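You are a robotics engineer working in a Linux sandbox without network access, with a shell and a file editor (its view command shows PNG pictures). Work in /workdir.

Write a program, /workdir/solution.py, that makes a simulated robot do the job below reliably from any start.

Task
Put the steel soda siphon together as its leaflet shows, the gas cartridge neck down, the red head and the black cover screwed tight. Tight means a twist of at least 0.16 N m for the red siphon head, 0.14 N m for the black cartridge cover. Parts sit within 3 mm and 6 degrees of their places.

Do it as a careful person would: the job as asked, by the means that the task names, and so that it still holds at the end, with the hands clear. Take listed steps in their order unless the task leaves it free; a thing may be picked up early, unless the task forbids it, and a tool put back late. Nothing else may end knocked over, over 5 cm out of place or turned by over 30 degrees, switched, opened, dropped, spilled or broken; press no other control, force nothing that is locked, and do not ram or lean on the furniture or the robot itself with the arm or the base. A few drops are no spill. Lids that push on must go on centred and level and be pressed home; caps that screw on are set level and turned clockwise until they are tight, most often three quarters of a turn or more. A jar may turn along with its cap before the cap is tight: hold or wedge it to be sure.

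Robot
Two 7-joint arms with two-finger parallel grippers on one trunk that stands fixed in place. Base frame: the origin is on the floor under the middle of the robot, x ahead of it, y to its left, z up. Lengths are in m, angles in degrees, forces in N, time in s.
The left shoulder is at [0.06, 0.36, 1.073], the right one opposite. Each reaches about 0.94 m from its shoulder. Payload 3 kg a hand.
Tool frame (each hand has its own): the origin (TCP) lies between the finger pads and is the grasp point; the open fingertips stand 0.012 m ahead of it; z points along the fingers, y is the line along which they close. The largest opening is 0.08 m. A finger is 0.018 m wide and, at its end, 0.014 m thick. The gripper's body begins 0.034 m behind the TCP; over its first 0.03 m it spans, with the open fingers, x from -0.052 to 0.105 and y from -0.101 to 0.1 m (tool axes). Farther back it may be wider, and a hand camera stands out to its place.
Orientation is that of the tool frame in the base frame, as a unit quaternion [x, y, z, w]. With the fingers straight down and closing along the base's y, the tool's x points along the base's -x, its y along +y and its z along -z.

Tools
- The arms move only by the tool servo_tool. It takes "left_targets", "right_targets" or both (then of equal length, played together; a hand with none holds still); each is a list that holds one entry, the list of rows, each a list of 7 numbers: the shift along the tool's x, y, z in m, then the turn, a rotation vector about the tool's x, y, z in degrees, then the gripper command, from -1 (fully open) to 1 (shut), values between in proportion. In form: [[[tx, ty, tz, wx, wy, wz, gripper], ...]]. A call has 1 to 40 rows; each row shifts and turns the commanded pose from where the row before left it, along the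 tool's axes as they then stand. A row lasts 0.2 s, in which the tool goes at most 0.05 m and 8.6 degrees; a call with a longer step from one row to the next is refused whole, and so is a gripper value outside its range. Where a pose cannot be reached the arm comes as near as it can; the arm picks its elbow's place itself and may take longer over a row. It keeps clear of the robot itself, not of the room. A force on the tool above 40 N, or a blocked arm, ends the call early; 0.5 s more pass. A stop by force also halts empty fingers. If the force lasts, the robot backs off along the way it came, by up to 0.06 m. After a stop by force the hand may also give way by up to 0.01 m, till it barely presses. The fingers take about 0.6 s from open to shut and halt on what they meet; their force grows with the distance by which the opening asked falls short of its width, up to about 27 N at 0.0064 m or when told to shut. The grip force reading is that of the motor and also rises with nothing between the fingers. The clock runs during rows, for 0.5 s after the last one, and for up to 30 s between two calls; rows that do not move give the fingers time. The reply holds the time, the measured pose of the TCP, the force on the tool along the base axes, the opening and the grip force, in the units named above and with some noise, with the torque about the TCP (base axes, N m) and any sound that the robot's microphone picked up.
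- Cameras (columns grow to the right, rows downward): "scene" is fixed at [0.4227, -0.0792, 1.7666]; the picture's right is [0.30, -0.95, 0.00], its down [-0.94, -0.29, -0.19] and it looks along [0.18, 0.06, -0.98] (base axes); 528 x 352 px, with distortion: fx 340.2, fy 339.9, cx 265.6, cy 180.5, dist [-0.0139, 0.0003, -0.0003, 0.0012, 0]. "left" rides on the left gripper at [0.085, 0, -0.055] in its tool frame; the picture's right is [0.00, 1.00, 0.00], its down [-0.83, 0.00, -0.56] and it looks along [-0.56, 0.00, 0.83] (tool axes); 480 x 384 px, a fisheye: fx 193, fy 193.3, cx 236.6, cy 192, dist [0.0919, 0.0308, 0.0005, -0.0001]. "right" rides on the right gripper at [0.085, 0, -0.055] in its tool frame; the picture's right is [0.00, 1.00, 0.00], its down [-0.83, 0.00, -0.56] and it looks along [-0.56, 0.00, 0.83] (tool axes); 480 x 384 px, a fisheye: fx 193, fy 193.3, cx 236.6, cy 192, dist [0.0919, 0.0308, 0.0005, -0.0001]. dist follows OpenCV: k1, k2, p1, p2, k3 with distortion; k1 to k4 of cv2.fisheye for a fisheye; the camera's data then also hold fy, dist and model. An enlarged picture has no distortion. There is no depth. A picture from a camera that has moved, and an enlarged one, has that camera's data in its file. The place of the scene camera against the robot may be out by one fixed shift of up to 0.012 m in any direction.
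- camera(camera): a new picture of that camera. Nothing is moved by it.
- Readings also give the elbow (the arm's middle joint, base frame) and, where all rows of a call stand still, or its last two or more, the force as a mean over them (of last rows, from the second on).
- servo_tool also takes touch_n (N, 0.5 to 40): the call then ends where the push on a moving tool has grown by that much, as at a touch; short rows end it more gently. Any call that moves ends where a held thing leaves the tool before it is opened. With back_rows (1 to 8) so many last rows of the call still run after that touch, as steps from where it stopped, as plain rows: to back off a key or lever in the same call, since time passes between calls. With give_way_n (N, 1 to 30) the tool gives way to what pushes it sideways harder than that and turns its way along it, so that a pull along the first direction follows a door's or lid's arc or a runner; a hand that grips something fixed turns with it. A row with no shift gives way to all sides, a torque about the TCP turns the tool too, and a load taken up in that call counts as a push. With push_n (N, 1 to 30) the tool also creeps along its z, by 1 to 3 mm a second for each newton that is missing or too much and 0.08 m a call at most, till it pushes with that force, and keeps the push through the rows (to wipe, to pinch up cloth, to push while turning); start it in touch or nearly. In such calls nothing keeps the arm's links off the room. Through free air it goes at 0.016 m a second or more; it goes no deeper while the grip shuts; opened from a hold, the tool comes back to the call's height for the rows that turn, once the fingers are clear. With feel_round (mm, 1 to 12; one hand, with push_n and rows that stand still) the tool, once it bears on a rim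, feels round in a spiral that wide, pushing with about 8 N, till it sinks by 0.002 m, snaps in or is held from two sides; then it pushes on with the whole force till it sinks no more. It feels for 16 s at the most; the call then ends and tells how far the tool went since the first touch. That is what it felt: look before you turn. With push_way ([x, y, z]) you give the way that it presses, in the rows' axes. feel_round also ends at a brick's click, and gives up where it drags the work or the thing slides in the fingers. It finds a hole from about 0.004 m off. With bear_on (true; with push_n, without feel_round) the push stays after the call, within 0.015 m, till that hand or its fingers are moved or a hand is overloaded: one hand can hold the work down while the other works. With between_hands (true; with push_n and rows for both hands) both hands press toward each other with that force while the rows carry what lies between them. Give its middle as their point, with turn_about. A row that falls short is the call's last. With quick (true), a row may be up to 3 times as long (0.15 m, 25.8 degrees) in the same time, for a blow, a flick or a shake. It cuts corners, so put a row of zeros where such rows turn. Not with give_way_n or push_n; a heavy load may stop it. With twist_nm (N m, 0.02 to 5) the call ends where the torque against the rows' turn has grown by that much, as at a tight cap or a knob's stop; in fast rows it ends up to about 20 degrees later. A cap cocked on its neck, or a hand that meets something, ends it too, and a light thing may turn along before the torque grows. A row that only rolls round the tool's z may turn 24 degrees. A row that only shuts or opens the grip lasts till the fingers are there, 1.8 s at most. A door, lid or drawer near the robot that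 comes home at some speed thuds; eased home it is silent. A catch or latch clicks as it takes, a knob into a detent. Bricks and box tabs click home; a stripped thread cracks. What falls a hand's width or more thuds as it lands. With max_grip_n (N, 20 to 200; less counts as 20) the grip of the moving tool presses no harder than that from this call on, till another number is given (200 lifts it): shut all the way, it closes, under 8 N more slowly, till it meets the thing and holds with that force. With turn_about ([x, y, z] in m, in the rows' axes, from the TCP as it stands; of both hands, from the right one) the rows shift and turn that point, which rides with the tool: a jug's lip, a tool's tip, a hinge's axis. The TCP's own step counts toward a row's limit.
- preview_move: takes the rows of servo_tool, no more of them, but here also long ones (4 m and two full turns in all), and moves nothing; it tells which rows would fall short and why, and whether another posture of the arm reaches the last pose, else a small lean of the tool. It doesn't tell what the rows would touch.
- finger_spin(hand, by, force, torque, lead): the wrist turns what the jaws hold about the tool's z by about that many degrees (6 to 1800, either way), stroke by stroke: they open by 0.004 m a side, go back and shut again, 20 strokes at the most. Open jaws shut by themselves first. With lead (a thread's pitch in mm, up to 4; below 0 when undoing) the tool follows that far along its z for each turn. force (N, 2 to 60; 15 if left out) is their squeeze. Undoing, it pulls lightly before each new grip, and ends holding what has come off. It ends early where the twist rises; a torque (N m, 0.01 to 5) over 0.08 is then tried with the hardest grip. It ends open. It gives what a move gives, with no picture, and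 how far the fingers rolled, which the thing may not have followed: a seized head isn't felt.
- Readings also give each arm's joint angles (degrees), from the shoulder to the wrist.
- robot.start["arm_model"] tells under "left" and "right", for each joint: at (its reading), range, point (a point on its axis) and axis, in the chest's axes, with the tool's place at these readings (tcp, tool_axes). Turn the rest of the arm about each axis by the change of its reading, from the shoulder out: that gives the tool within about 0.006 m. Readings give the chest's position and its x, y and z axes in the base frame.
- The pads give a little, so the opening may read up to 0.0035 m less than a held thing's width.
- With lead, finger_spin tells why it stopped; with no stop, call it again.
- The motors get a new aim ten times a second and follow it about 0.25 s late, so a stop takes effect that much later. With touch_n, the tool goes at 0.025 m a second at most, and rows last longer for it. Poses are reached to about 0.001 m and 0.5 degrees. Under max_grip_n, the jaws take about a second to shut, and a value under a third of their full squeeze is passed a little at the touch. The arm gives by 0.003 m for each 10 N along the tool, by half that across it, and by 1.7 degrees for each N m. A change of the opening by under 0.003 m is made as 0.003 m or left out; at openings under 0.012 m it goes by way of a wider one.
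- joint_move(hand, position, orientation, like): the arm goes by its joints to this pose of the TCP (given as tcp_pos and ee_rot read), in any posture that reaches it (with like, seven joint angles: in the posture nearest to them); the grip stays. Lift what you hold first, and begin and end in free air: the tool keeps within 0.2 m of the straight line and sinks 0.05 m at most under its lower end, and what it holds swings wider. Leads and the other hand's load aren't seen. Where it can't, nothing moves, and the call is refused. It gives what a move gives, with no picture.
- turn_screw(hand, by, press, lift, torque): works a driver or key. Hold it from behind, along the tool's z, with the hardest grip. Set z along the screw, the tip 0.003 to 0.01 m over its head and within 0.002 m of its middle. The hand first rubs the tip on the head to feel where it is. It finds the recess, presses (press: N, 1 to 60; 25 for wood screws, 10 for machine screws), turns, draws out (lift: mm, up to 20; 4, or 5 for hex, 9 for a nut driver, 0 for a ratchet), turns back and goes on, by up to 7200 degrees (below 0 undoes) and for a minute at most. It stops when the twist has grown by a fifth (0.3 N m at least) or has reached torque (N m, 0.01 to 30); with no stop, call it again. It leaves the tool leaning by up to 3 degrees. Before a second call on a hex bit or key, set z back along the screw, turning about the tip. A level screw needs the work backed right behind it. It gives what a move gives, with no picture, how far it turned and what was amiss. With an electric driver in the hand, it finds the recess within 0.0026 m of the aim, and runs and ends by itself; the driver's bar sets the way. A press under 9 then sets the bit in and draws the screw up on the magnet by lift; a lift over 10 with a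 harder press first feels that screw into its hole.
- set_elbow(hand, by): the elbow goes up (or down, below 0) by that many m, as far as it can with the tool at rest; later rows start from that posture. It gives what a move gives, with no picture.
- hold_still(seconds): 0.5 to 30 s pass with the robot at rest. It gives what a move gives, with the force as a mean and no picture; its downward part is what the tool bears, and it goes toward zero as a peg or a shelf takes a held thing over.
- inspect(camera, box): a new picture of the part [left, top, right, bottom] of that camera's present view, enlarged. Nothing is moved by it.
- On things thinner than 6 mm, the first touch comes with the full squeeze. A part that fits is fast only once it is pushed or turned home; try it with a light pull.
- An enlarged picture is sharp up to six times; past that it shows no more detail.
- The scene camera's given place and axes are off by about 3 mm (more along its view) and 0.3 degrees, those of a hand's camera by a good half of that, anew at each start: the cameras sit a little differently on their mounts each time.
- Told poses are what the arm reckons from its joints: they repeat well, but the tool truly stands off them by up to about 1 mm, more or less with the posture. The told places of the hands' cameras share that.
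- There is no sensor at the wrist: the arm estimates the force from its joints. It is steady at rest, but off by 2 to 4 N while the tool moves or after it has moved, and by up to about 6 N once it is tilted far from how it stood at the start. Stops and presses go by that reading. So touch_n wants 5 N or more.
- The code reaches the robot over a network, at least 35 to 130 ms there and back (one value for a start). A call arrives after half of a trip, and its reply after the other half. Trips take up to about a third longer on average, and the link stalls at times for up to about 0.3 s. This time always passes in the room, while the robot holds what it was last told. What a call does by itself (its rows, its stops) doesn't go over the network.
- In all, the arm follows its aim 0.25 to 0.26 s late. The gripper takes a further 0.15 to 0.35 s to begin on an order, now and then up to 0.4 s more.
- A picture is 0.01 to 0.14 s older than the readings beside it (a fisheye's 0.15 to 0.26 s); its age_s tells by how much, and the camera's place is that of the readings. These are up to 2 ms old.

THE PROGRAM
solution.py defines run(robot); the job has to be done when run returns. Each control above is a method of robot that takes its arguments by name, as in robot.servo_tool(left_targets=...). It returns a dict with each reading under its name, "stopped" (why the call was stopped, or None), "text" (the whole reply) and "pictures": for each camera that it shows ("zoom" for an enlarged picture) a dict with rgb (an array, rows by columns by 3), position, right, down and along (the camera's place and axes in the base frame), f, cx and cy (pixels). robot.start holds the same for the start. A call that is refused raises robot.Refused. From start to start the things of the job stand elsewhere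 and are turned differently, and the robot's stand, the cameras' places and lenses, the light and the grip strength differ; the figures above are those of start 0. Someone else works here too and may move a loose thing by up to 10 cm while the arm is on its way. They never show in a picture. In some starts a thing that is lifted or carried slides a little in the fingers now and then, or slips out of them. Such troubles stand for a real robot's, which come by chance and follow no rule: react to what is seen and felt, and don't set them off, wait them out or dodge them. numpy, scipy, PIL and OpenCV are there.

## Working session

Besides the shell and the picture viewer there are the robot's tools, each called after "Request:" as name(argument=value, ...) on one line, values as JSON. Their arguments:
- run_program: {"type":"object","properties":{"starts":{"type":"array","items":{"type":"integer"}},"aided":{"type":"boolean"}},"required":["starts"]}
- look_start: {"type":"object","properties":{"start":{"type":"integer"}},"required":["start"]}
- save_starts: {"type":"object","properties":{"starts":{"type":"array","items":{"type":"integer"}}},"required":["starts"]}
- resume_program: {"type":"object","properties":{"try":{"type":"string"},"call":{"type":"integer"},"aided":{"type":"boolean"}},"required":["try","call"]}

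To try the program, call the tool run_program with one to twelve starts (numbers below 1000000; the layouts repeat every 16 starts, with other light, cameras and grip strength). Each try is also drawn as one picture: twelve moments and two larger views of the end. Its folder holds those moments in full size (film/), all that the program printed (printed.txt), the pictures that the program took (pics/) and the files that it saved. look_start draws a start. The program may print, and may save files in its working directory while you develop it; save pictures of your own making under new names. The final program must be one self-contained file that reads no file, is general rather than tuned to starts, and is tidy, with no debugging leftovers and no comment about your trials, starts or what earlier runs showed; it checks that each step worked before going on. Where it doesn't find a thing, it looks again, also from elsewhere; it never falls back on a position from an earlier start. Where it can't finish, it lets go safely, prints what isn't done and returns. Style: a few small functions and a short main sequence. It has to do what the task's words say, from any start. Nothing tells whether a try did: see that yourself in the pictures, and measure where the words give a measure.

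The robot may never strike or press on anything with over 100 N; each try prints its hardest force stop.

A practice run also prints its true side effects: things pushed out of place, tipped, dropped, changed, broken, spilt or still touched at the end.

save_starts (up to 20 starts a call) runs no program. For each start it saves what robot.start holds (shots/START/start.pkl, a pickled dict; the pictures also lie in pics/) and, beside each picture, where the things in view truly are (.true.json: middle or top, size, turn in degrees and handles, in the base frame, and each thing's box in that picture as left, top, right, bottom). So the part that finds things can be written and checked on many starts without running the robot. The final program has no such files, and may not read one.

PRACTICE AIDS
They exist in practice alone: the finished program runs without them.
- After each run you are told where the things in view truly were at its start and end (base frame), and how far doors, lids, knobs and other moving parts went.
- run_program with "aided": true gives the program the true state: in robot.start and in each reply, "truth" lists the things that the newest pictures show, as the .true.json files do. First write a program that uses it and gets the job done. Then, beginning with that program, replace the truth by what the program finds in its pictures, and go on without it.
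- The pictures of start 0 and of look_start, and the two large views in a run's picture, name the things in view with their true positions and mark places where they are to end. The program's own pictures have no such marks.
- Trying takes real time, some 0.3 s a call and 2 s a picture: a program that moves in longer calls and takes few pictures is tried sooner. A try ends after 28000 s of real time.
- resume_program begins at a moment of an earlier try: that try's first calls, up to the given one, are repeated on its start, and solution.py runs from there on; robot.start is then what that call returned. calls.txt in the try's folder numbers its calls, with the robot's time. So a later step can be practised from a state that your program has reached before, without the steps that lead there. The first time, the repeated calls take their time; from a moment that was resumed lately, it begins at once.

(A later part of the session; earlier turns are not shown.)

```bash
cd /workdir; cat src/c_see.py src/d_arm.py src/e_move.py
```

```text
# ---------------------------------------------------------------- seeing

CAMERA = frame((0.085, 0, -0.055), (-0.562, 0, 0.827), Y)   # in the tool's frame


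class View:
    """A picture of a hand's camera, which sits off its told place by offset; the fingers stood gap apart."""

    def __init__(self, picture, offset=(0, 0, 0), gap=None, tool=None):
        self.lens, self.rgb = picture, picture["rgb"].astype(np.float32)
        told = frame(picture["position"], np.array(picture["along"]), picture["right"]) @ inverse(CAMERA)
        self.tool = told if tool is None else tool
        self.pose = self.tool @ shift(offset) @ CAMERA
        self.eye = self.pose[:3, 3]
        self.shade = [] if gap is None else [Block(self.tool @ shift(0, 0, -0.073), (0.023, 0.104, 0.04))] + [
            Block(self.tool @ shift(0, side * (gap / 2 + y), z), half) for side in (1, -1)
            for y, z, half in ((0.007, 0.003, (0.0095, 0.0075, 0.009)), (0.025, -0.02, (0.011, 0.017, 0.015)))]

    def project(self, points):
        x, y, z = np.moveaxis((points - self.eye) @ self.pose[:3, :3], -1, 0)
        if self.lens.get("model") == "fisheye":
            off = np.hypot(x, y) + 1e-9
            a = np.arctan2(off, z)
            scale = a * np.polyval([*self.lens["dist"][::-1], 1], a * a) / off
        else:
            scale = 1 / np.maximum(z, 1e-6)
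        return np.stack([self.lens["cx"] + self.lens["f"] * scale * x,
                         self.lens["cy"] + self.lens.get("fy", self.lens["f"]) * scale * y], -1)

    def blank(self, mask, things):
        for block in hull(things, 0.005):
            cv2.fillConvexPoly(mask, cv2.convexHull(np.int32(self.project(block.corners()).round())), 0)

    def hidden(self, points, things):
        """Which points lie outside the picture, or behind the hand or one of the things."""
        pixels = self.project(points)
        out = ((pixels < 4) | (pixels > np.array(self.rgb.shape[1::-1]) - 5)).any(1)
        rays = self.eye - points
        for thing in things:
            size = 0.02 + 0.55 * thing.part.length
            nearest = np.maximum(np.linalg.norm(points - middle(thing), axis=1, keepdims=True) - size, 0.0005)
            passed = points[:, None] + unit(rays)[:, None] * (nearest + 2 * size * np.linspace(0, 1, 90) ** 2)[..., None]
            out |= thing.part.contains(apply(inverse(thing.pose), passed)).any(1)
        for block in self.shade:
            start, way = apply(inverse(block.pose), points), rays @ block.pose[:3, :3] + 1e-12
            ends = (np.multiply.outer([-1, 1], block.half)[:, None] - start) / way
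            out |= np.maximum(ends.min(0).max(1), 0) < np.minimum(ends.max(0).min(1), 1)
        return out


def sample(image, pixels):
    maps = pixels.astype(np.float32).reshape(len(pixels), -1, 2)
    return cv2.remap(image, maps, None, cv2.INTER_LINEAR).reshape(*pixels.shape[:-1], -1)


def edge_scan(view, thing, solids, pivot, reach):
    """Edge strength across each visible edge of the thing, and how a small move about the pivot shifts that edge."""
    part, pose = thing
    points, runs = part.edges(apply(inverse(pose), view.eye[None])[0], 0.0012)
    points, runs = apply(pose, points), runs @ pose[:3, :3].T
    seen = ~view.hidden(points, solids)
    points, runs = points[seen], runs[seen]
    if not seen.any():
        return np.zeros((0, 2 * SCAN + 1)), np.zeros((0, 6))
    pixels = view.project(points)
    along = unit(view.project(points + 1e-5 * runs) - pixels)
    across = along[:, ::-1] * [1, -1]
    step = max(0.6, max(reach / SCAN, 0.00007) * view.lens["f"] / np.linalg.norm(points[0] - view.eye))
    image = cv2.GaussianBlur(np.sqrt(view.rgb + 10), None, max(0.9, 0.7 * step))
    grid = (pixels[:, None, None] + across[:, None, None] * step * np.arange(-SCAN - 2, SCAN + 3)[:, None, None]
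            + along[:, None, None] * np.linspace(-3, 3, 5)[:, None])
    strips = sample(image, grid).mean(2)
    slope = np.linalg.norm(strips[:, 2:] - strips[:, :-2], axis=2) / min(step, 1.5)
    peaks = (slope[:, 1:-1] >= slope[:, :-2]) & (slope[:, 1:-1] > slope[:, 2:])
    peaks &= ((grid[:, 2:-2, 2] > 3) & (grid[:, 2:-2, 2] < np.array(view.rgb.shape[1::-1]) - 4)).all(-1)
    axes = pivot[:3, :3].T
    moves = [*axes[:, None], *np.cross(axes[:, None], points - pivot[:3, 3])]
    shifts = np.stack([np.sum((view.project(points + 1e-5 * m) - pixels) * across, 1) for m in moves], 1)
    return peaks * slope[:, 1:-1] ** 2 / (slope[:, 1:-1] ** 2 + EDGE ** 2), shifts / (1e-5 * step)


SCAN, EDGE = 36, 0.25


def fit(view, things, pivot, doubt, others=()):
    """Moves things as one about the pivot frame, by about doubt (mm and degrees), till their edges meet the picture's.

    Returns the things and the share of their edges that the picture bears out.
    """
    doubt = np.array(doubt) * np.repeat([0.001, np.pi / 180], 3)
    moved, rng = np.zeros(6), np.random.default_rng(0)
    offsets = np.arange(-SCAN, SCAN + 1.0)
    reach = 2.5 * doubt[:3].max() + doubt[3:].max() * things[0].part.length
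    for narrow, starts in ((1, 150), (0.4, 40), (0.12, 1), (0, 1)):
        scans = [edge_scan(view, thing, [*things, *others], pivot, narrow * reach) for thing in things]
        edges, shifts = (np.vstack(arrays) for arrays in zip(*scans))
        if len(edges) < 25:
            return things, 0.0
        shifts = shifts * doubt
        moves = rng.normal(size=(starts, 6)) * narrow * (np.arange(starts) > 0)[:, None]
        for blur in (5, 3, 2, 1.3)[2 * (starts == 1):]:
            kernel = np.exp(-0.5 * ((offsets[:, None] - offsets) / blur) ** 2)
            mass, moment = edges @ kernel, (edges * offsets) @ kernel
            for _ in range(5):
                at = np.arange(len(edges)), np.clip(moves @ shifts.T + SCAN + 0.5, 0, 2 * SCAN).astype(int)
                weight = np.minimum(mass[at], 1) / (4 * blur ** 2)
                normal = np.einsum("kn,ni,nj->kij", weight, shifts, shifts, optimize=True) + np.eye(6)
                pull = (weight * moment[at] / (mass[at] + 1e-9)) @ shifts - moved
                moves = np.linalg.solve(normal, pull[..., None])[..., 0]
        support = np.minimum(mass[at], 1).mean(1)
        best = np.argmax(support - 0.004 * np.sum((moves + moved) ** 2, 1))
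        moved += moves[best]
        step = moves[best] * doubt
        change = pivot @ shift(step[:3]) @ turn(step[3:], 180 / np.pi) @ inverse(pivot)
        things, pivot = [Thing(part, change @ pose) for part, pose in things], pivot @ shift(step[:3])
    return things, support[best]

# ---------------------------------------------------------------- collisions and reach

def clearances(room, spheres):
    """For each set of spheres (x, y, z, r), the least gap to each thing in the room; wide gaps only roughly."""
    centres = spheres[..., :3].mean(-2)
    reach = (np.linalg.norm(spheres[..., :3] - centres[..., None, :], axis=-1) + spheres[..., 3]).max(-1)
    gaps = np.stack([block.distance(centres) - reach for block in room])
    for block, gap in zip(room, gaps):
        near = spheres[gap < 0.04]
        gap[gap < 0.04] = (block.distance(near[..., :3]) - near[..., 3]).min(-1)
    return np.moveaxis(gaps, 0, -1)


def crowding(room, spheres):
    """A cost for each set of spheres that grows as they near the room's things, without end where they touch."""
    gaps = clearances(room, spheres)
    return np.where(gaps > 0, np.exp(-np.maximum(gaps, 0) / 0.01), np.inf).sum(-1)


def carried(pose, spheres):
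    centres = apply(pose, spheres[:, :3])
    return np.concatenate([centres, np.broadcast_to(spheres[:, 3:], centres[..., :1].shape)], -1)


def fill(low, high, radius, margin=0.0):
    """Spheres that fill a box given in mm."""
    ticks = [np.linspace(a + radius, b - radius, int((b - a) / (1.6 * radius) + 0.8)) for a, b in zip(low, high)]
    return np.array([[*p, radius + margin] for p in itertools.product(*ticks)]) / 1000


PALM = np.vstack([fill((-22, -103, -112), (22, 103, -34), 13, 3),
                  fill((-52, -17, -84), (-28, 17, -44), 10, 4),
                  fill((72, -19, -86), (112, 19, -47), 13, 4),
                  fill((22, -12, -100), (80, 12, -68), 12, 4),
                  fill((-30, -100, -160), (30, 100, -105), 27, 4)])
FINGER = np.vstack([fill((-9, 0, -5), (9, 15, 12.5), 3.6), fill((-11, 10, -34), (11, 27, -5), 7)])


def hand_spheres(gap, held=None):
    finger = FINGER + [0, gap / 2, 0, 0]
    load = [carried(held.pose, held.part.spheres())] if held else []
    return np.vstack([PALM, finger, finger * [1, -1, 1, 1], *load])


class Chain:
    """The kinematics of one arm, for many postures at once."""
    REST = np.array([25, 15, 0, 100, 0, 70, -45])
    SEEDS = np.array([[25, 20, 0, 90, roll, 70, spin] for roll in (0, 100, -100) for spin in (-150, -45, 60)], float)

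    def __init__(self, model, chest):
        self.at, self.axes = np.array(model["at"]), unit(np.array(model["axis"]))
        self.points = np.array(model["point"]) + chest
        self.low, self.high = np.array(model["range"]).T
        self.tool = frame(model["tcp"] + chest, *np.array(model["tool_axes"])[[2, 0]])
        self.inward = -np.sign(self.points[0, 1])

    def links(self, q):
        """The joints' points and axes and the tool's pose for each row of joint angles."""
        pose, points, axes = np.tile(np.eye(4), (len(q), 1, 1)), [], []
        for point, axis, turned in zip(self.points, self.axes, np.radians(q - self.at).T[..., None, None]):
            skew = np.cross(np.eye(3), axis)
            points.append(pose[:, :3, :3] @ point + pose[:, :3, 3])
            axes.append(pose[:, :3, :3] @ axis)
            pose[:, :3, :3] = pose[:, :3, :3] @ (np.eye(3) + np.sin(turned) * skew + (1 - np.cos(turned)) * skew @ skew)
            pose[:, :3, 3] = points[-1] - pose[:, :3, :3] @ point
        return np.stack(points, 1), np.stack(axes, 1), pose @ self.tool

    def spheres(self, q):
        """Spheres round the elbow, the forearm and the wrist."""
        points, axes, tool = self.links(q)
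        wrist, side = points[:, 5], self.inward * axes[:, 5]
        back = axes[:, 4] * np.sign(np.sum(axes[:, 4] * (points[:, 3] - wrist), 1, keepdims=True))
        spheres = [(wrist + b * back + s * side, r) for b, s, r in (
            (0, 0, .06), (0, .075, .062), (.06, .085, .048), (.12, .08, .048), (.18, .04, .068), (.25, 0, .072), (.32, 0, .075))]
        spheres += [(tool[:, :3, 3] - z * tool[:, :3, 2], .054) for z in (.145, .19, .25)]
        spheres += [((wrist + tool[:, :3, 3] - .19 * tool[:, :3, 2]) / 2, .06), (points[:, 3], .11)]
        return np.stack([np.column_stack([c, np.full(len(q), r)]) for c, r in spheres], 1)

    def solve(self, goals, q, rounds, ease=0.0):
        """Joint angles near q for the goal poses, and which of them are reached."""
        for left in range(rounds, -1, -1):
            points, axes, tool = self.links(q)
            twist = Rotation.from_matrix(goals[:, :3, :3] @ np.swapaxes(tool[:, :3, :3], 1, 2)).as_rotvec()
            miss = np.hstack([goals[:, :3, 3] - tool[:, :3, 3], 0.25 * twist])[..., None]
            if not left:
                return q, np.linalg.norm(miss, axis=(1, 2)) < 0.001
            moves = np.concatenate([np.cross(axes, tool[:, None, :3, 3] - points), 0.25 * axes], 2)
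            jacobian = np.swapaxes(moves, 1, 2)
            away = np.exp((self.low - q) / 15) - np.exp((q - self.high) / 15) + (self.REST - q) / 400
            drift = ease * (left > 5) * away[..., None]
            step = drift + moves @ np.linalg.solve(jacobian @ moves + 3e-4 * np.eye(6), miss - jacobian @ drift)
            step = np.degrees(step[..., 0])
            q = np.clip(q + step / np.maximum(1, np.abs(step).max(1, keepdims=True) / 25), self.low + 5, self.high - 5)

    def strain(self, q):
        """How near postures come to a joint's end, a stretched arm or a straight wrist."""
        ends = np.exp((self.low - q) / 10) + np.exp((q - self.high) / 10)
        return (3 * ends.sum(-1) + 2 * np.exp((27 - q[..., 3]) / 10) + 2 * np.exp(-(q[..., 5] / 18) ** 2)
                + 0.2 * np.mean(((q - self.REST) / 60) ** 2, -1))

    def follow(self, ways, hand, room, seeds=SEEDS):
        """For each way (a row of tool poses): the best joint angles along it, and their cost."""
        cost = np.zeros(len(ways))
        for k in np.argsort(ways[0, :, 2, 3]):
            cost[cost < np.inf] = np.maximum(cost[cost < np.inf], crowding(room, carried(ways[cost < np.inf, k], hand)))
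        which = np.repeat(np.flatnonzero(cost < np.inf), len(seeds))
        best, paths = np.full(len(ways), np.inf), np.zeros((*ways.shape[:2], 7))
        if len(which):
            q, good = self.solve(ways[which, 0], np.resize(seeds, (len(which), 7)), 30, 0.4)
            which, path = which[good], q[good, None]
        for k in range(1, ways.shape[1]):
            if len(which):
                q, good = self.solve(ways[which, k], path[:, -1], 6)
                good &= np.abs(q - path[:, -1]).max(1) < 35
                which, path = which[good], np.concatenate([path, q[:, None]], 1)[good]
        if len(which):
            more = crowding(room, self.spheres(path.reshape(-1, 7))).reshape(path.shape[:2]) + self.strain(path)
            for way, total, angles in zip(which, cost[which] + more.max(1), path):
                if total < best[way]:
                    best[way], paths[way] = total, angles
        return paths, best

    def route(self, start, goal, hand, room):
        """Postures to pass from start to goal, joined by clear straight lines in joint space."""
        def gaps(q):
            return clearances(room, np.concatenate([carried(self.links(q)[2], hand), self.spheres(q)], 1))

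        def clear(a, b):
            q = np.linspace(a, b, int(np.abs(a - b).max() / 2.5) + 3)
            wanted = np.minimum(at_ends, 0) - 0.003 + 0.0005 * np.abs(q[:, None] - ends).max(2, keepdims=True)
            return (gaps(q) > np.minimum(wanted.min(1), 0.02)).all()

        def raised(q, by):
            pose = self.links(q[None])[2]
            return self.solve(shift(by * (UP + 0.4 * unit(self.points[0] - pose[0, :3, 3]))) @ pose, q[None], 12)[0][0]

        ends = np.array([start, goal])
        at_ends = gaps(ends)
        for up, down in sorted(itertools.product((0, 0.06, 0.12, 0.2, 0.3), repeat=2), key=sum):
            a, b = raised(start, up), raised(goal, down)
            for via in ([a, b], [a, raised((a + b) / 2, 0.15), b], [a, np.append(self.REST[:6] - [0, 35, 0, 0, 0, 0], b[6]), b]):
                stops = [start, *via, goal]
                if all(map(clear, stops, stops[1:])):
                    return [q for p, q in zip(stops, stops[1:]) if np.abs(p - q).max() > 0.5]
        raise Trouble("no clear way for the arm")


# ---------------------------------------------------------------- one arm

class Arm:
    """One arm with its hand and camera."""

    def __init__(self, robot, name):
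        self.robot, self.name = robot, name
        self.chain = Chain(robot.start["arm_model"][name], np.array(robot.start["chest position"]))
        self.lens = View(robot.start["pictures"][name])
        self.grip, self.held, self.offset = -1.0, None, np.zeros(3)   # held: a thing in the tool's frame
        self.other = None
        self.read(robot.start)
        rest = frame((0.42, -0.44 * self.chain.inward, 1.14), -UP, -X)
        self.rest = self.chain.solve(rest[None], self.q[None], 30, 0.4)[0][0]

    def read(self, reply):
        self.pose = shift(reply[self.name + "_tcp_pos"])
        self.pose[:3, :3] = Rotation.from_quat(reply[self.name + "_ee_rot"]).as_matrix()
        self.q = np.array(reply[self.name + "_joint angles"])
        self.gap, self.stopped = reply[self.name + "_finger_gap"], reply["stopped"]
        self.reply = reply
        return reply

    def away_from(self, q):
        return np.abs(self.chain.links(q[None])[2][0] - self.pose).max() > 0.03

    def spheres(self):
        return hand_spheres(self.gap, self.held)

    def blocks(self, q):
        """This arm in posture q, as an obstacle to the other."""
        hand = Block(self.chain.links(q[None])[2][0] @ shift(0, 0, -0.06), (0, 0, 0.075), 0.115)
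        return [hand] + [Block(shift(s[:3]), (0, 0, s[3]), s[3]) for s in self.chain.spheres(q[None])[0]]

    def servo(self, rows, **options):
        rows = [[*map(float, row), self.grip] for row in rows]
        for first in range(0, len(rows), 40):
            reply = self.read(self.robot.servo_tool(**{self.name + "_targets": [rows[first:first + 40]]}, **options))
            if self.stopped:
                break
        return reply

    def move(self, *goals, speed=0.1, **options):
        """Goes through the goal poses in straight lines."""
        rows = []
        for start, goal in zip((self.pose, *goals), goals):
            step = inverse(start) @ goal
            twist = Rotation.from_matrix(step[:3, :3]).as_rotvec(degrees=True)
            n = int(max(np.linalg.norm(step[:3, 3]) / (0.2 * speed), np.linalg.norm(twist) / 7)) + 1
            rows += [[*step[:3, 3] @ turn(twist, k / n)[:3, :3] / n, *twist / n] for k in range(n)]
        self.servo(rows, **options)
        if self.stopped and not options:
            raise Trouble(self.stopped)

    def jaws(self, gap, **options):
        self.grip = float(np.clip(1 - gap / 0.04, -1, 1))
        self.servo([[0] * 6], **options)

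    def travel(self, q, room):
        """Goes by the joints to the posture q, round everything in the room; with a load, in short slow legs."""
        stops = [self.q, *self.chain.route(self.q, q, self.spheres(), room)]
        for a, b in zip(stops, stops[1:]):
            far = length(self.chain.links(np.linspace(a, b, 20))[2][:, :3, 3]) if self.held else 0
            legs = np.linspace(a, b, int(max(np.abs(b - a).max() / 60, far / 0.04)) + 2)
            for start, end in zip(legs, legs[1:]):
                poses = self.chain.links(np.linspace(start, end, 13)[1:])[2]
                try:
                    self.read(self.robot.joint_move(
                        hand=self.name, position=poses[-1, :3, 3].tolist(), like=end.tolist(),
                        orientation=Rotation.from_matrix(poses[-1, :3, :3]).as_quat().tolist()))
                except self.robot.Refused:
                    print("REFUSED", start.round(), end.round(), poses[-1, :3, 3])  #DEV
                    self.move(*poses)
                if self.stopped:
                    raise Trouble(self.stopped)

    def look(self, points, margin=0.012):
        """An enlarged picture of the points and what is near them."""
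        self.read(self.robot.hold_still(seconds=0.5))
        near = points[:, None] + margin * np.vstack([np.eye(3), -np.eye(3)])
        pixels = self.lens.project(apply(self.lens.tool @ inverse(self.pose), near.reshape(-1, 3)))
        middle = np.clip((pixels.min(0) + pixels.max(0)) / 2, 30, (450, 354))
        half = np.clip(np.ptp(pixels, axis=0).max() / 2, 25, 125)
        box = np.clip([middle - half, middle + half], 0, (480, 384)).astype(int).ravel().tolist()
        return View(self.robot.inspect(camera=self.name, box=box)["pictures"]["zoom"], self.offset, self.gap)

    def holds(self, part):
        return 0.6 * part.width < self.gap < part.width + 0.003

    def load(self, tool):
        return [Thing(self.held.part, tool @ self.held.pose)] if self.held else []

    def aligned(self, goal):
        """The tool pose nearest to the present one that has the held part's axis and lower end at the goal."""
        now = self.pose @ self.held.pose
        return frame(goal[:3, 3], goal[:3, 2], now[:3, 0]) @ inverse(self.held.pose)

    def push(self, force):
        self.servo([[0] * 6] * 8, push_n=force)

    def spare_turn(self):
        """How far the wrist may still turn, clockwise and anticlockwise."""
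        spare = np.array([self.chain.high[6] - self.q[6], self.q[6] - self.chain.low[6]])
        return spare if self.chain.axes[6] @ self.chain.tool[:3, 2] > 0 else spare[::-1]

    def calibrate(self):
        """Finds how the camera sits on the hand from a picture of the open fingers."""
        view = self.look(apply(self.pose, Fingers().edges(None, None)[0]), 0.005)
        view.shade = []
        (fingers,), support = fit(view, [Thing(Fingers(), view.tool)], view.tool, (2, 2, 2, 0.01, 0.01, 0.01))
        self.offset -= (inverse(view.tool) @ fingers.pose)[:3, 3]
        print("calibrated", self.name, self.offset * 1000, round(support, 2))  #DEV
```

```bash
cd /workdir; cat src/f_survey.py src/g_plan.py
```

```text
# ---------------------------------------------------------------- finding things

CELL = 0.003
GRID = np.stack(np.meshgrid(np.arange(0.42, 1.12, CELL), np.arange(-0.45, 0.5, CELL), TABLE, indexing="ij"), -1)[:, :, 0]
TINTS = np.float32([[1 / 3, 1 / 3, 1 / 3], [0.895, -0.005, -0.89], [0.665, -1.115, 0.45]])
COLOURS = {   # the limits of brightness, warmth and redness, against those of the table
    "wood": ((-9, -0.1, -0.1), (0.6, 0.1, 0.1)),
    "orange": ((-0.5, 0.1, -0.1), (0.7, 0.45, 0.15)),
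    "brass": ((-9, 0.27, -9), (9, 9, -0.06)),
    "red": ((-9, -9, 0.17), (9, 9, 9)),
    "blue": ((-9, -9, -9), (9, -0.65, 9)),
    "black": ((-9, -0.65, -0.15), (-0.1, -0.13, 0.15)),
    "steel": ((-0.2, -0.65, -0.15), (9, -0.13, 0.15)),
    "white": ((0.5, -0.65, -0.15), (9, -0.13, 0.15))}


def cells(points):
    return (points - GRID[0, 0])[..., :2] / CELL


def lookup(field, points):
    return ndimage.map_coordinates(field, cells(points).reshape(-1, 2).T, order=1, mode="nearest").reshape(points.shape[:-1])


def patches(mask, cells):
    """The mask without what is narrower than that many cells."""
    return ndimage.binary_opening(mask, np.ones((cells, cells)))


class Survey:
    """What several wide pictures of the table show together."""

    def __init__(self, views, loads):
        self.views, self.tints, self.valid, self.counts = views, [], [], {}
        for view, load in zip(views, loads):
            tints = np.log(cv2.GaussianBlur(view.rgb, None, 0.6) + 8) @ TINTS.T
            self.tints.append(tints - np.median(sample(tints, view.project(GRID[55:145, 100:215])), (0, 1)))
            rows, columns = np.indices(tints.shape[:2])
            self.valid.append(np.float32((rows < 238) & (np.hypot(rows - view.lens["cy"], columns - view.lens["cx"]) < 228)))
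            view.blank(self.valid[-1], load)
        wood = ndimage.gaussian_filter(self.share("wood", 0), 2)
        self.table = np.outer(*(np.maximum.accumulate((wood > 0.5).mean(axis) > 0.2) for axis in (1, 0)))
        covered = ndimage.binary_fill_holes(self.table & (wood < 0.4))
        self.leaflets = patches(covered & (GRID[..., 0] > 0.85), 21)
        rim = GRID[tuple(cv2.findContours(np.uint8(self.table), cv2.RETR_EXTERNAL, cv2.CHAIN_APPROX_NONE)[0][0][:, 0, ::-1].T)]
        self.backed = [cv2.fillPoly(0 * valid, [np.int32(view.project(rim))], 1) for view, valid in zip(views, self.valid)]
        self.free = ndimage.binary_dilation(self.table, iterations=10) & ~self.leaflets & ~patches(covered, 35)

    def count(self, colour, height):
        """For each cell: how many pictures see this colour at that height over it, and how many see the place."""
        key = colour, round(height, 3)
        if key not in self.counts:
            masks = np.multiply(self.valid, self.backed) if colour == "steel" else self.valid   # the floor is grey, too
            layers = [sample(np.dstack([(cv2.inRange(tints, *COLOURS[colour]) > 0) * mask, mask]), view.project(GRID + height * UP))
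                      for view, tints, mask in zip(self.views, self.tints, masks)]
            self.counts[key] = np.moveaxis(sum(layers), 2, 0)
        return self.counts[key]

    def share(self, colour, height):
        coloured, seen = self.count(colour, height)
        return coloured / (seen + 0.5)

    def strike(self, things):
        """Leaves out of the pictures what is known already."""
        self.counts = {}
        for view, valid in zip(self.views, self.valid):
            view.blank(valid, things)

    def match(self, marks, stance):
        """For each cell: how well the colours fill their places there, and end where they should."""
        around = np.dstack([*np.mgrid[-35:36, -35:36] * CELL, np.zeros((71, 71))])
        score = 0
        for colour, mark in marks:
            height = (stance @ mark.pose)[2, 3]
            away = mark.distance(apply(inverse(stance), around + height * UP))
            inside, halo = away < 0.001, (away > 0.005) & (away < 0.014)
            score += cv2.filter2D(self.share(colour, height) ** 2, -1, inside / inside.sum() - 1.5 * halo / halo.sum())
        return score / len(marks) * (1.5 if stance[2, 3] > 0.05 else 1)

    def candidates(self, part, marks):
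        """The likeliest poses of the part, best first."""
        stances = part.stances()
        scores = np.array([self.match(marks, stance) for stance in stances])
        best = scores.max(0) * self.free
        for _ in range(4):
            cell = np.unravel_index(best.argmax(), best.shape)
            self.score = best[cell]  #DEV
            if best[cell] > 0.05:
                yield shift(GRID[cell]) @ stances[scores[(..., *cell)].argmax()]
            best[np.linalg.norm(GRID - GRID[cell], axis=2) < 0.03] = 0


class Clutter:
    """All else that stands on the table: low things, and the leaflets that lean back behind them."""

    def __init__(self, survey):
        wood, seen = survey.count("wood", 0.003)
        self.low = patches(survey.table & (ndimage.gaussian_filter(wood - 0.45 * seen, 1) < -0.2), 4)
        self.table, self.inland = survey.table, ndimage.distance_transform_edt(survey.table, CELL)
        self.heights = np.maximum(0.036 * self.low, np.minimum(2.2 * CELL * survey.leaflets.cumsum(0), 0.28))
        self.gaps = ndimage.distance_transform_edt(np.arange(0.002, 0.4, 2 * CELL) > self.heights[::2, ::2, None], 2 * CELL)

    def distance(self, points):
        at = np.moveaxis((points - GRID[0, 0]) / (2 * CELL), -1, 0)
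        return ndimage.map_coordinates(self.gaps, at, order=1, mode="nearest")


def settle(views, things, doubt, others):
    """Fits resting things to the views, either end first; returns the first one's pose and the best view's support."""
    (part, pose), pivot = things[0], shift(middle(things[0]))
    flips = [turn(UP, 180)] if lying(pose) else [turn(X, 180)] if part in (VALVE, COVER) else []
    ends = [[Thing(t.part, pivot @ flip @ inverse(pivot) @ t.pose) for t in things] for flip in [np.eye(4), *flips]]
    doubts = (doubt, doubt, 1, 0.5, 0.5, 1.5 * doubt * lying(pose))
    end, fits = max(((end, [fit(view, end, pivot, doubts, others) for view in views]) for end in ends),
                    key=lambda option: sum(support for seen, support in option[1]))
    seen, support = max(fits, key=lambda found: found[1])
    moved = inverse(pivot) @ seen[0].pose @ inverse(end[0].pose) @ pivot
    return pivot @ frame(moved[:3, 3] * [1, 1, 0], UP, moved[:3, 0]) @ inverse(pivot) @ end[0].pose, support


# ---------------------------------------------------------------- planning

BACK = 0.06                                 # how far before a grasp the hand stops to look
WRIST = np.array([[0, 0, -0.25, 0.075]])
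TOP = Block(shift(0.9, 0, TABLE - 0.1), (0.44, 0.7, 0.1))
Visit = namedtuple("Visit", "cost arm held way path")


def opening(part):
    return part.width + 0.018


def grasp(part, lean, depth=0.0035):
    """The part in the tool's frame, when the tool leans that far from the part's axis."""
    half_pad = 0.009 * np.abs(heading(lean)).sum()
    return Thing(part, inverse(shift(0, 0, part.floor + half_pad) @ turn(Y, 180 - lean) @ shift(0, 0, -depth)))


def grasps(thing):
    """The ways to hold a resting thing, each with a cost."""
    part, depths = thing.part, (0.0035, 0.007) if lying(thing.pose) else (0.0035,)
    found = [(200 * (depth - 0.0035) + 0.005 * max(lean - 30, 0) + 0.02 * (lean + 90) * (part is GASKET), grasp(part, lean, depth))
             for lean in range(-90, 91, 15) for depth in depths]
    other_end = [(cost + 0.2, Thing(part, held.pose @ shift(0, 0, part.length + 0.005 * (part is SLEEVE)) @ turn(Y, 180)))
                 for cost, held in found]
    return other_end if thing.pose[2, 2] < -0.7 else found + other_end * (part is COVER and lying(thing.pose))


def leaning(held):
    return np.degrees(np.arctan2(-held.pose[0, 2], -held.pose[2, 2]))


def mountable(held):
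    """Whether the camera sees both the part's slant and the siphon when the part is brought to it in this grasp."""
    return -98 < leaning(held) < 68 and abs(leaning(held) + 58) > 8


def rolls(thing):
    """The thing's pose turned about its own axis, in the ways that fingers can follow."""
    if not lying(thing.pose):
        return thing.pose @ spins(180 if thing.part is HOLDER else 15)
    level = frame(thing.pose[:3, 3], thing.pose[:3, 2], UP)
    return level @ np.array([turn(UP, half + roll) for half in (0, 180) for roll in (-16, -8, 0, 8, 16)])


def lifted(poses, spheres, ceiling):
    """The tool poses, raised till hand and wrist are clear above the ceiling."""
    balls = carried(poses, np.vstack([spheres, WRIST]))
    out = poses.copy()
    out[..., 2, 3] += np.maximum(ceiling + 0.025 - (balls[..., 2] - balls[..., 3]).min(-1), 0)
    return out


def approaches(poses, skew, held, ceiling):
    """For each grasp pose: the way that the empty hand comes down to it and that the loaded hand goes up."""
    poses[:, :3, :3] = turn(UP, skew)[:3, :3] @ poses[:, :3, :3]
    gap, hover = opening(held.part), poses @ shift(0, 0, -BACK)
    empty = lifted(hover, hand_spheres(gap), ceiling)
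    loaded = lifted(poses, hand_spheres(gap, held), ceiling) if held.part in ORDER else hover
    return np.stack([empty, (empty + hover) / 2, hover, poses, (poses + loaded) / 2, loaded], 1)


def swept(visit):
    """Spheres round the hand and the arm, at each pose of a visit."""
    hand = carried(visit.way, hand_spheres(opening(visit.held.part)))
    return np.concatenate([hand, visit.arm.chain.spheres(visit.path)], 1)


def cheapest(options):
    return min(options, key=lambda option: option[0], default=None)


class World:
    """What is known of the table, and the plans that follow from it."""

    def __init__(self, arms):
        self.arms = arms
        self.places = {}     # the poses of the flask, the holder and the loose parts
        self.mounted = []    # the parts on the flask
        self.high = 0.0      # how far the last of them still stands over its place
        self.borrowed = np.zeros(3)   # how far the holder has been moved out of the way
        self.chance, self.whim = np.random.default_rng(0), 0.0   # after a mishap, plans vary by this much cost
        self.clutter = Block(shift(1.1, 0, 0.8), (0.2, 1, 0.25))   # till it is seen: all that may stand at the back

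    def group(self, part, pose, mounted=None):
        """The thing at that pose, with all that is mounted on it."""
        riders = (self.mounted if mounted is None else mounted) if part is FLASK else []
        return [Thing(part, pose)] + [Thing(rider, pose @ shift(0, 0, rider.seat + self.high * (rider is riders[-1])))
                                      for rider in riders]

    def siphon(self):
        return self.group(FLASK, self.places[FLASK])

    def things(self, *but):
        return [thing for place in self.places.items() for thing in self.group(*place) if thing.part not in but]

    def seat(self, part):
        return Thing(part, self.places[FLASK] @ shift(0, 0, part.seat))

    def ceiling(self):
        return max([0.91] + [block.corners()[:, 2].max() for block in hull(self.things())])

    def room(self, arm, things):
        return [TOP, self.clutter, *hull(things, 0.004), *arm.other.blocks(arm.other.rest)]

    def visits(self, arms, holds, thing, obstacles, skew=0):
        """All the ways for these arms to come to the thing with one of these grasps, cheapest first."""
        poses, ceiling, found = rolls(thing), self.ceiling(), []
        ways = np.vstack([approaches(poses @ inverse(held.pose), skew, held, ceiling) for cost, held in holds])
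        for arm in arms:
            paths, costs = arm.chain.follow(ways, hand_spheres(opening(thing.part)), self.room(arm, obstacles))
            costs += np.repeat([cost for cost, held in holds], len(poses)) + 0.6 * (1 + ways[:, 3, 2, 2])
            costs += self.whim * self.chance.random(len(costs))
            found += [Visit(costs[k], arm, holds[k // len(poses)][1], ways[k], paths[k]) for k in np.flatnonzero(costs < np.inf)]
        return sorted(found, key=lambda visit: visit.cost)

    def picks(self, thing, obstacles=None):
        """The ways to take a thing. Where need be, the jaws come askew to a lying one and turn it as they shut."""
        obstacles = self.things(thing.part) if obstacles is None else obstacles
        for skew in (0, 12, -12, 24, -24)[:5 if lying(thing.pose) else 1]:
            if found := self.visits(self.arms, grasps(thing), thing, obstacles, skew):
                break
        return found

    def delivery(self, arm, held, start):
        """The best way to bring a held part from the posture start to its place on the siphon, if there is one."""
        def carrying(visit):
            passed = arm.chain.links(np.linspace(start, visit.path[-1], 9))[2][:, :3, 3]
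            return np.abs(visit.path[-1] - start).max() / 200 + 1.5 * self.exposed(passed).mean()

        goal = Thing(held.part, shift((0.003 + held.part.drop) * UP) @ self.seat(held.part).pose)
        return cheapest(visit._replace(cost=visit.cost + carrying(visit))
                        for visit in self.visits([arm], [(0, held)], goal, self.things(held.part)))

    def direct(self, thing):
        """The best way to take the thing such that it can be mounted in that grasp, if there is one."""
        options, tried = [], set()
        for pick in self.picks(thing):
            if options and pick.cost + 0.6 > cheapest(options).cost:
                break
            if mountable(pick.held) and (pick.arm, id(pick.held)) not in tried:
                tried.add((pick.arm, id(pick.held)))
                if delivery := self.delivery(pick.arm, pick.held, pick.path[-1]):
                    options.append(pick._replace(cost=pick.cost + delivery.cost))
        return cheapest(options)

    def getaway(self, arm):
        """Where to lift a load to: above all things, and away from the table's edge if the way there is clear."""
        high = lifted(arm.pose, arm.spheres(), self.ceiling())
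        steps = np.array([0 * X] + [far * heading(yaw) for far in (0.04, 0.08, 0.12) for yaw in range(0, 360, 30)])
        ways = np.array([np.linspace(arm.pose, shift(step) @ high, 9) for step in steps])
        costs = arm.chain.follow(ways, arm.spheres(), self.room(arm, self.things())[1:], arm.q[None])[1]
        costs += 8 * self.exposed(middle(arm.load(high)[0]) + steps) + 5 * np.linalg.norm(steps, axis=1)
        print("  getaway", steps[costs.argmin()], round(costs[0], 1), round(costs.min(), 1))  #DEV
        return ways[costs.argmin(), -1]

    def space(self, things, height):
        """For each cell: how far it is from the table's edge and from all that is higher than height."""
        taken = ~self.clutter.table | (self.clutter.heights > height)
        for block in hull(things):
            if block.corners()[:, 2].max() > TABLE + height:
                taken = cv2.fillConvexPoly(np.uint8(taken), cv2.convexHull(np.int32(cells(block.corners())[:, ::-1])), 1) > 0
        return ndimage.distance_transform_edt(~taken, CELL)

    def exposed(self, points):
        """A cost for places near the table's edge or beyond it."""
        return np.exp(-lookup(self.clutter.inland, points) / 0.06)

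    def awkward(self, points):
        """A cost for places on the table that the arms reach badly or that lie near its edge."""
        near, far = np.sort([np.linalg.norm((points - arm.chain.points[0])[..., :2], axis=-1) for arm in self.arms], 0)
        return np.exp((near - 0.76) / 0.02) + np.exp((far - 0.82) / 0.04) + 2 * self.exposed(points)

    def rests(self, part):
        """Roomy places to lay a part down."""
        space = self.space(self.things(part), 0)
        tall = self.space(self.things(part), 0.05)
        costs = self.awkward(GRID) - 20 * np.minimum(tall, 0.16) - 20 * np.minimum(space, 0.08) + 99 * (space < 0.05)
        for _ in range(3):
            spot = GRID.reshape(-1, 3)[costs.argmin()]
            costs[np.linalg.norm(GRID - spot, axis=2) < 0.06] = np.inf
            standing = [np.eye(4)] if part not in (TUBE, CARTRIDGE) else []
            for stance in standing + list(filter(lying, part.stances()))[::6]:
                yield Thing(part, shift(spot) @ stance)

    def wishes(self, part, mover, count):
        """The best ways to take a part were the mover not there, and to take the holder if that blocks them all."""
        mounted, other = ORDER[:ORDER.index(part)], FLASK if mover is HOLDER else HOLDER
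        later = [Thing(p, self.places[p]) for p in ORDER[len(mounted) + 1:] if p in self.places]
        for wanted in (part, HOLDER):
            if not (picks := self.picks(Thing(wanted, self.places[wanted]), later)):
                return
            spheres = np.array([swept(pick) for pick in picks])
            blocked = crowding(hull(self.group(other, self.places[other], mounted), 0.004), spheres).max(1)
            costs = np.minimum(blocked, 4 * (wanted is part)) + [pick.cost + 1.5 * (not mountable(pick.held)) for pick in picks]
            best = costs.argsort()[:count]
            yield mounted, costs[best], spheres[best, 1:5]
            if mover is HOLDER or blocked.min() < np.inf:
                return
            mounted = [*mounted, part]   # the holder has to be put back afterwards

    def beside(self, mover):
        return self.things(mover, *(self.mounted if mover is FLASK else []))

    def tracks(self, mover, steps):
        """The ways low over the table by which the mover can make these steps, straight or round a corner."""
        discs, others = carried(self.places[mover], mover.spheres()), self.beside(mover)
        if mover is FLASK:
            others.append(Thing(HOLDER, shift(-self.borrowed) @ self.places[HOLDER]))
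        tracks = np.array([[0 * step, step * bend, step] for step in steps for bend in (0.5, X, Y)])
        lines = discs[:, :3] + np.vstack([np.linspace(tracks[:, k], tracks[:, k + 1], 15) for k in (0, 1)])[..., None, :]
        gaps = [(lookup(self.space(others, height), lines) - discs[:, 3]).min(-1) for height in (0, 0.044)]
        low, high = [gap.min(0) > np.minimum(gap[0] - 0.002, 0.008) for gap in gaps]
        tracks[..., 2] = np.where(low, 0.012, 0.054)[:, None]
        return tracks[high & (gaps[0][-1] > (0.015 if mover is FLASK else 0.002))]

    def shoves(self, mover):
        """The tracks to places for the flask or the holder that leave more room to take the loose parts, best first."""
        parts = [part for part in ORDER if part in self.places][:1 if mover is HOLDER else None]
        wishes = [wish for part in parts for wish in self.wishes(part, mover, 150 if part is parts[0] else 40)]

        @functools.cache
        def hindrance(x, y):
            pose = shift(x, y, 0) @ self.places[mover]
            gaps = [costs + crowding(hull(self.group(mover, pose, mounted), 0.006), spheres).max(1)
                    for mounted, costs, spheres in wishes]
            return sum(min(gap.min(), 12) for gap in gaps) + self.awkward(pose[:3, 3]) / (1 if mover is FLASK else 4)

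        ticks, toil = np.arange(-0.4, 0.41, 0.02), 1.5 if mover is FLASK else 15
        steps = [(x, y, 0) for x in ticks for y in ticks if 0.01 < np.hypot(x, y) < (0.4 if mover is FLASK else 0.2)]
        tracks = self.tracks(mover, np.array(steps))
        costs = np.array([hindrance(*track[-1, :2]) + 1 + toil * length(track) + 2 * (track[0, 2] > 0.02) for track in tracks])
        print("  shoves", mover.name, "now", round(hindrance(0, 0), 1), "best", np.sort(costs)[:1], len(costs))  #DEV
        return [tracks[k] for k in costs.argsort() if costs[k] < hindrance(0, 0)]

    def carry(self, mover, tracks):
        """The first of these tracks that an arm can take the mover along, with the visit for it, if there is one."""
        handle = self.seat(HEAD) if mover is FLASK and HEAD in self.mounted else Thing(mover, self.places[mover])
        picks = self.picks(handle)[:24] if len(tracks) else []
        for track, pick in itertools.product(tracks[:16], picks):
            passed = np.vstack([np.linspace(a, b, 4) for a, b in zip(track, track[1:])])
            way = [shift(point) @ pick.way[3] for point in passed] + [shift(*track[-1, :2], 0) @ pose for pose in pick.way[3::-1]]
            room, hand = self.room(pick.arm, self.beside(mover)), hand_spheres(opening(handle.part))
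            if pick.arm.chain.follow(np.array([way]), hand, room, pick.path[3:4])[1][0] < pick.cost + 2:
                return pick, track
```

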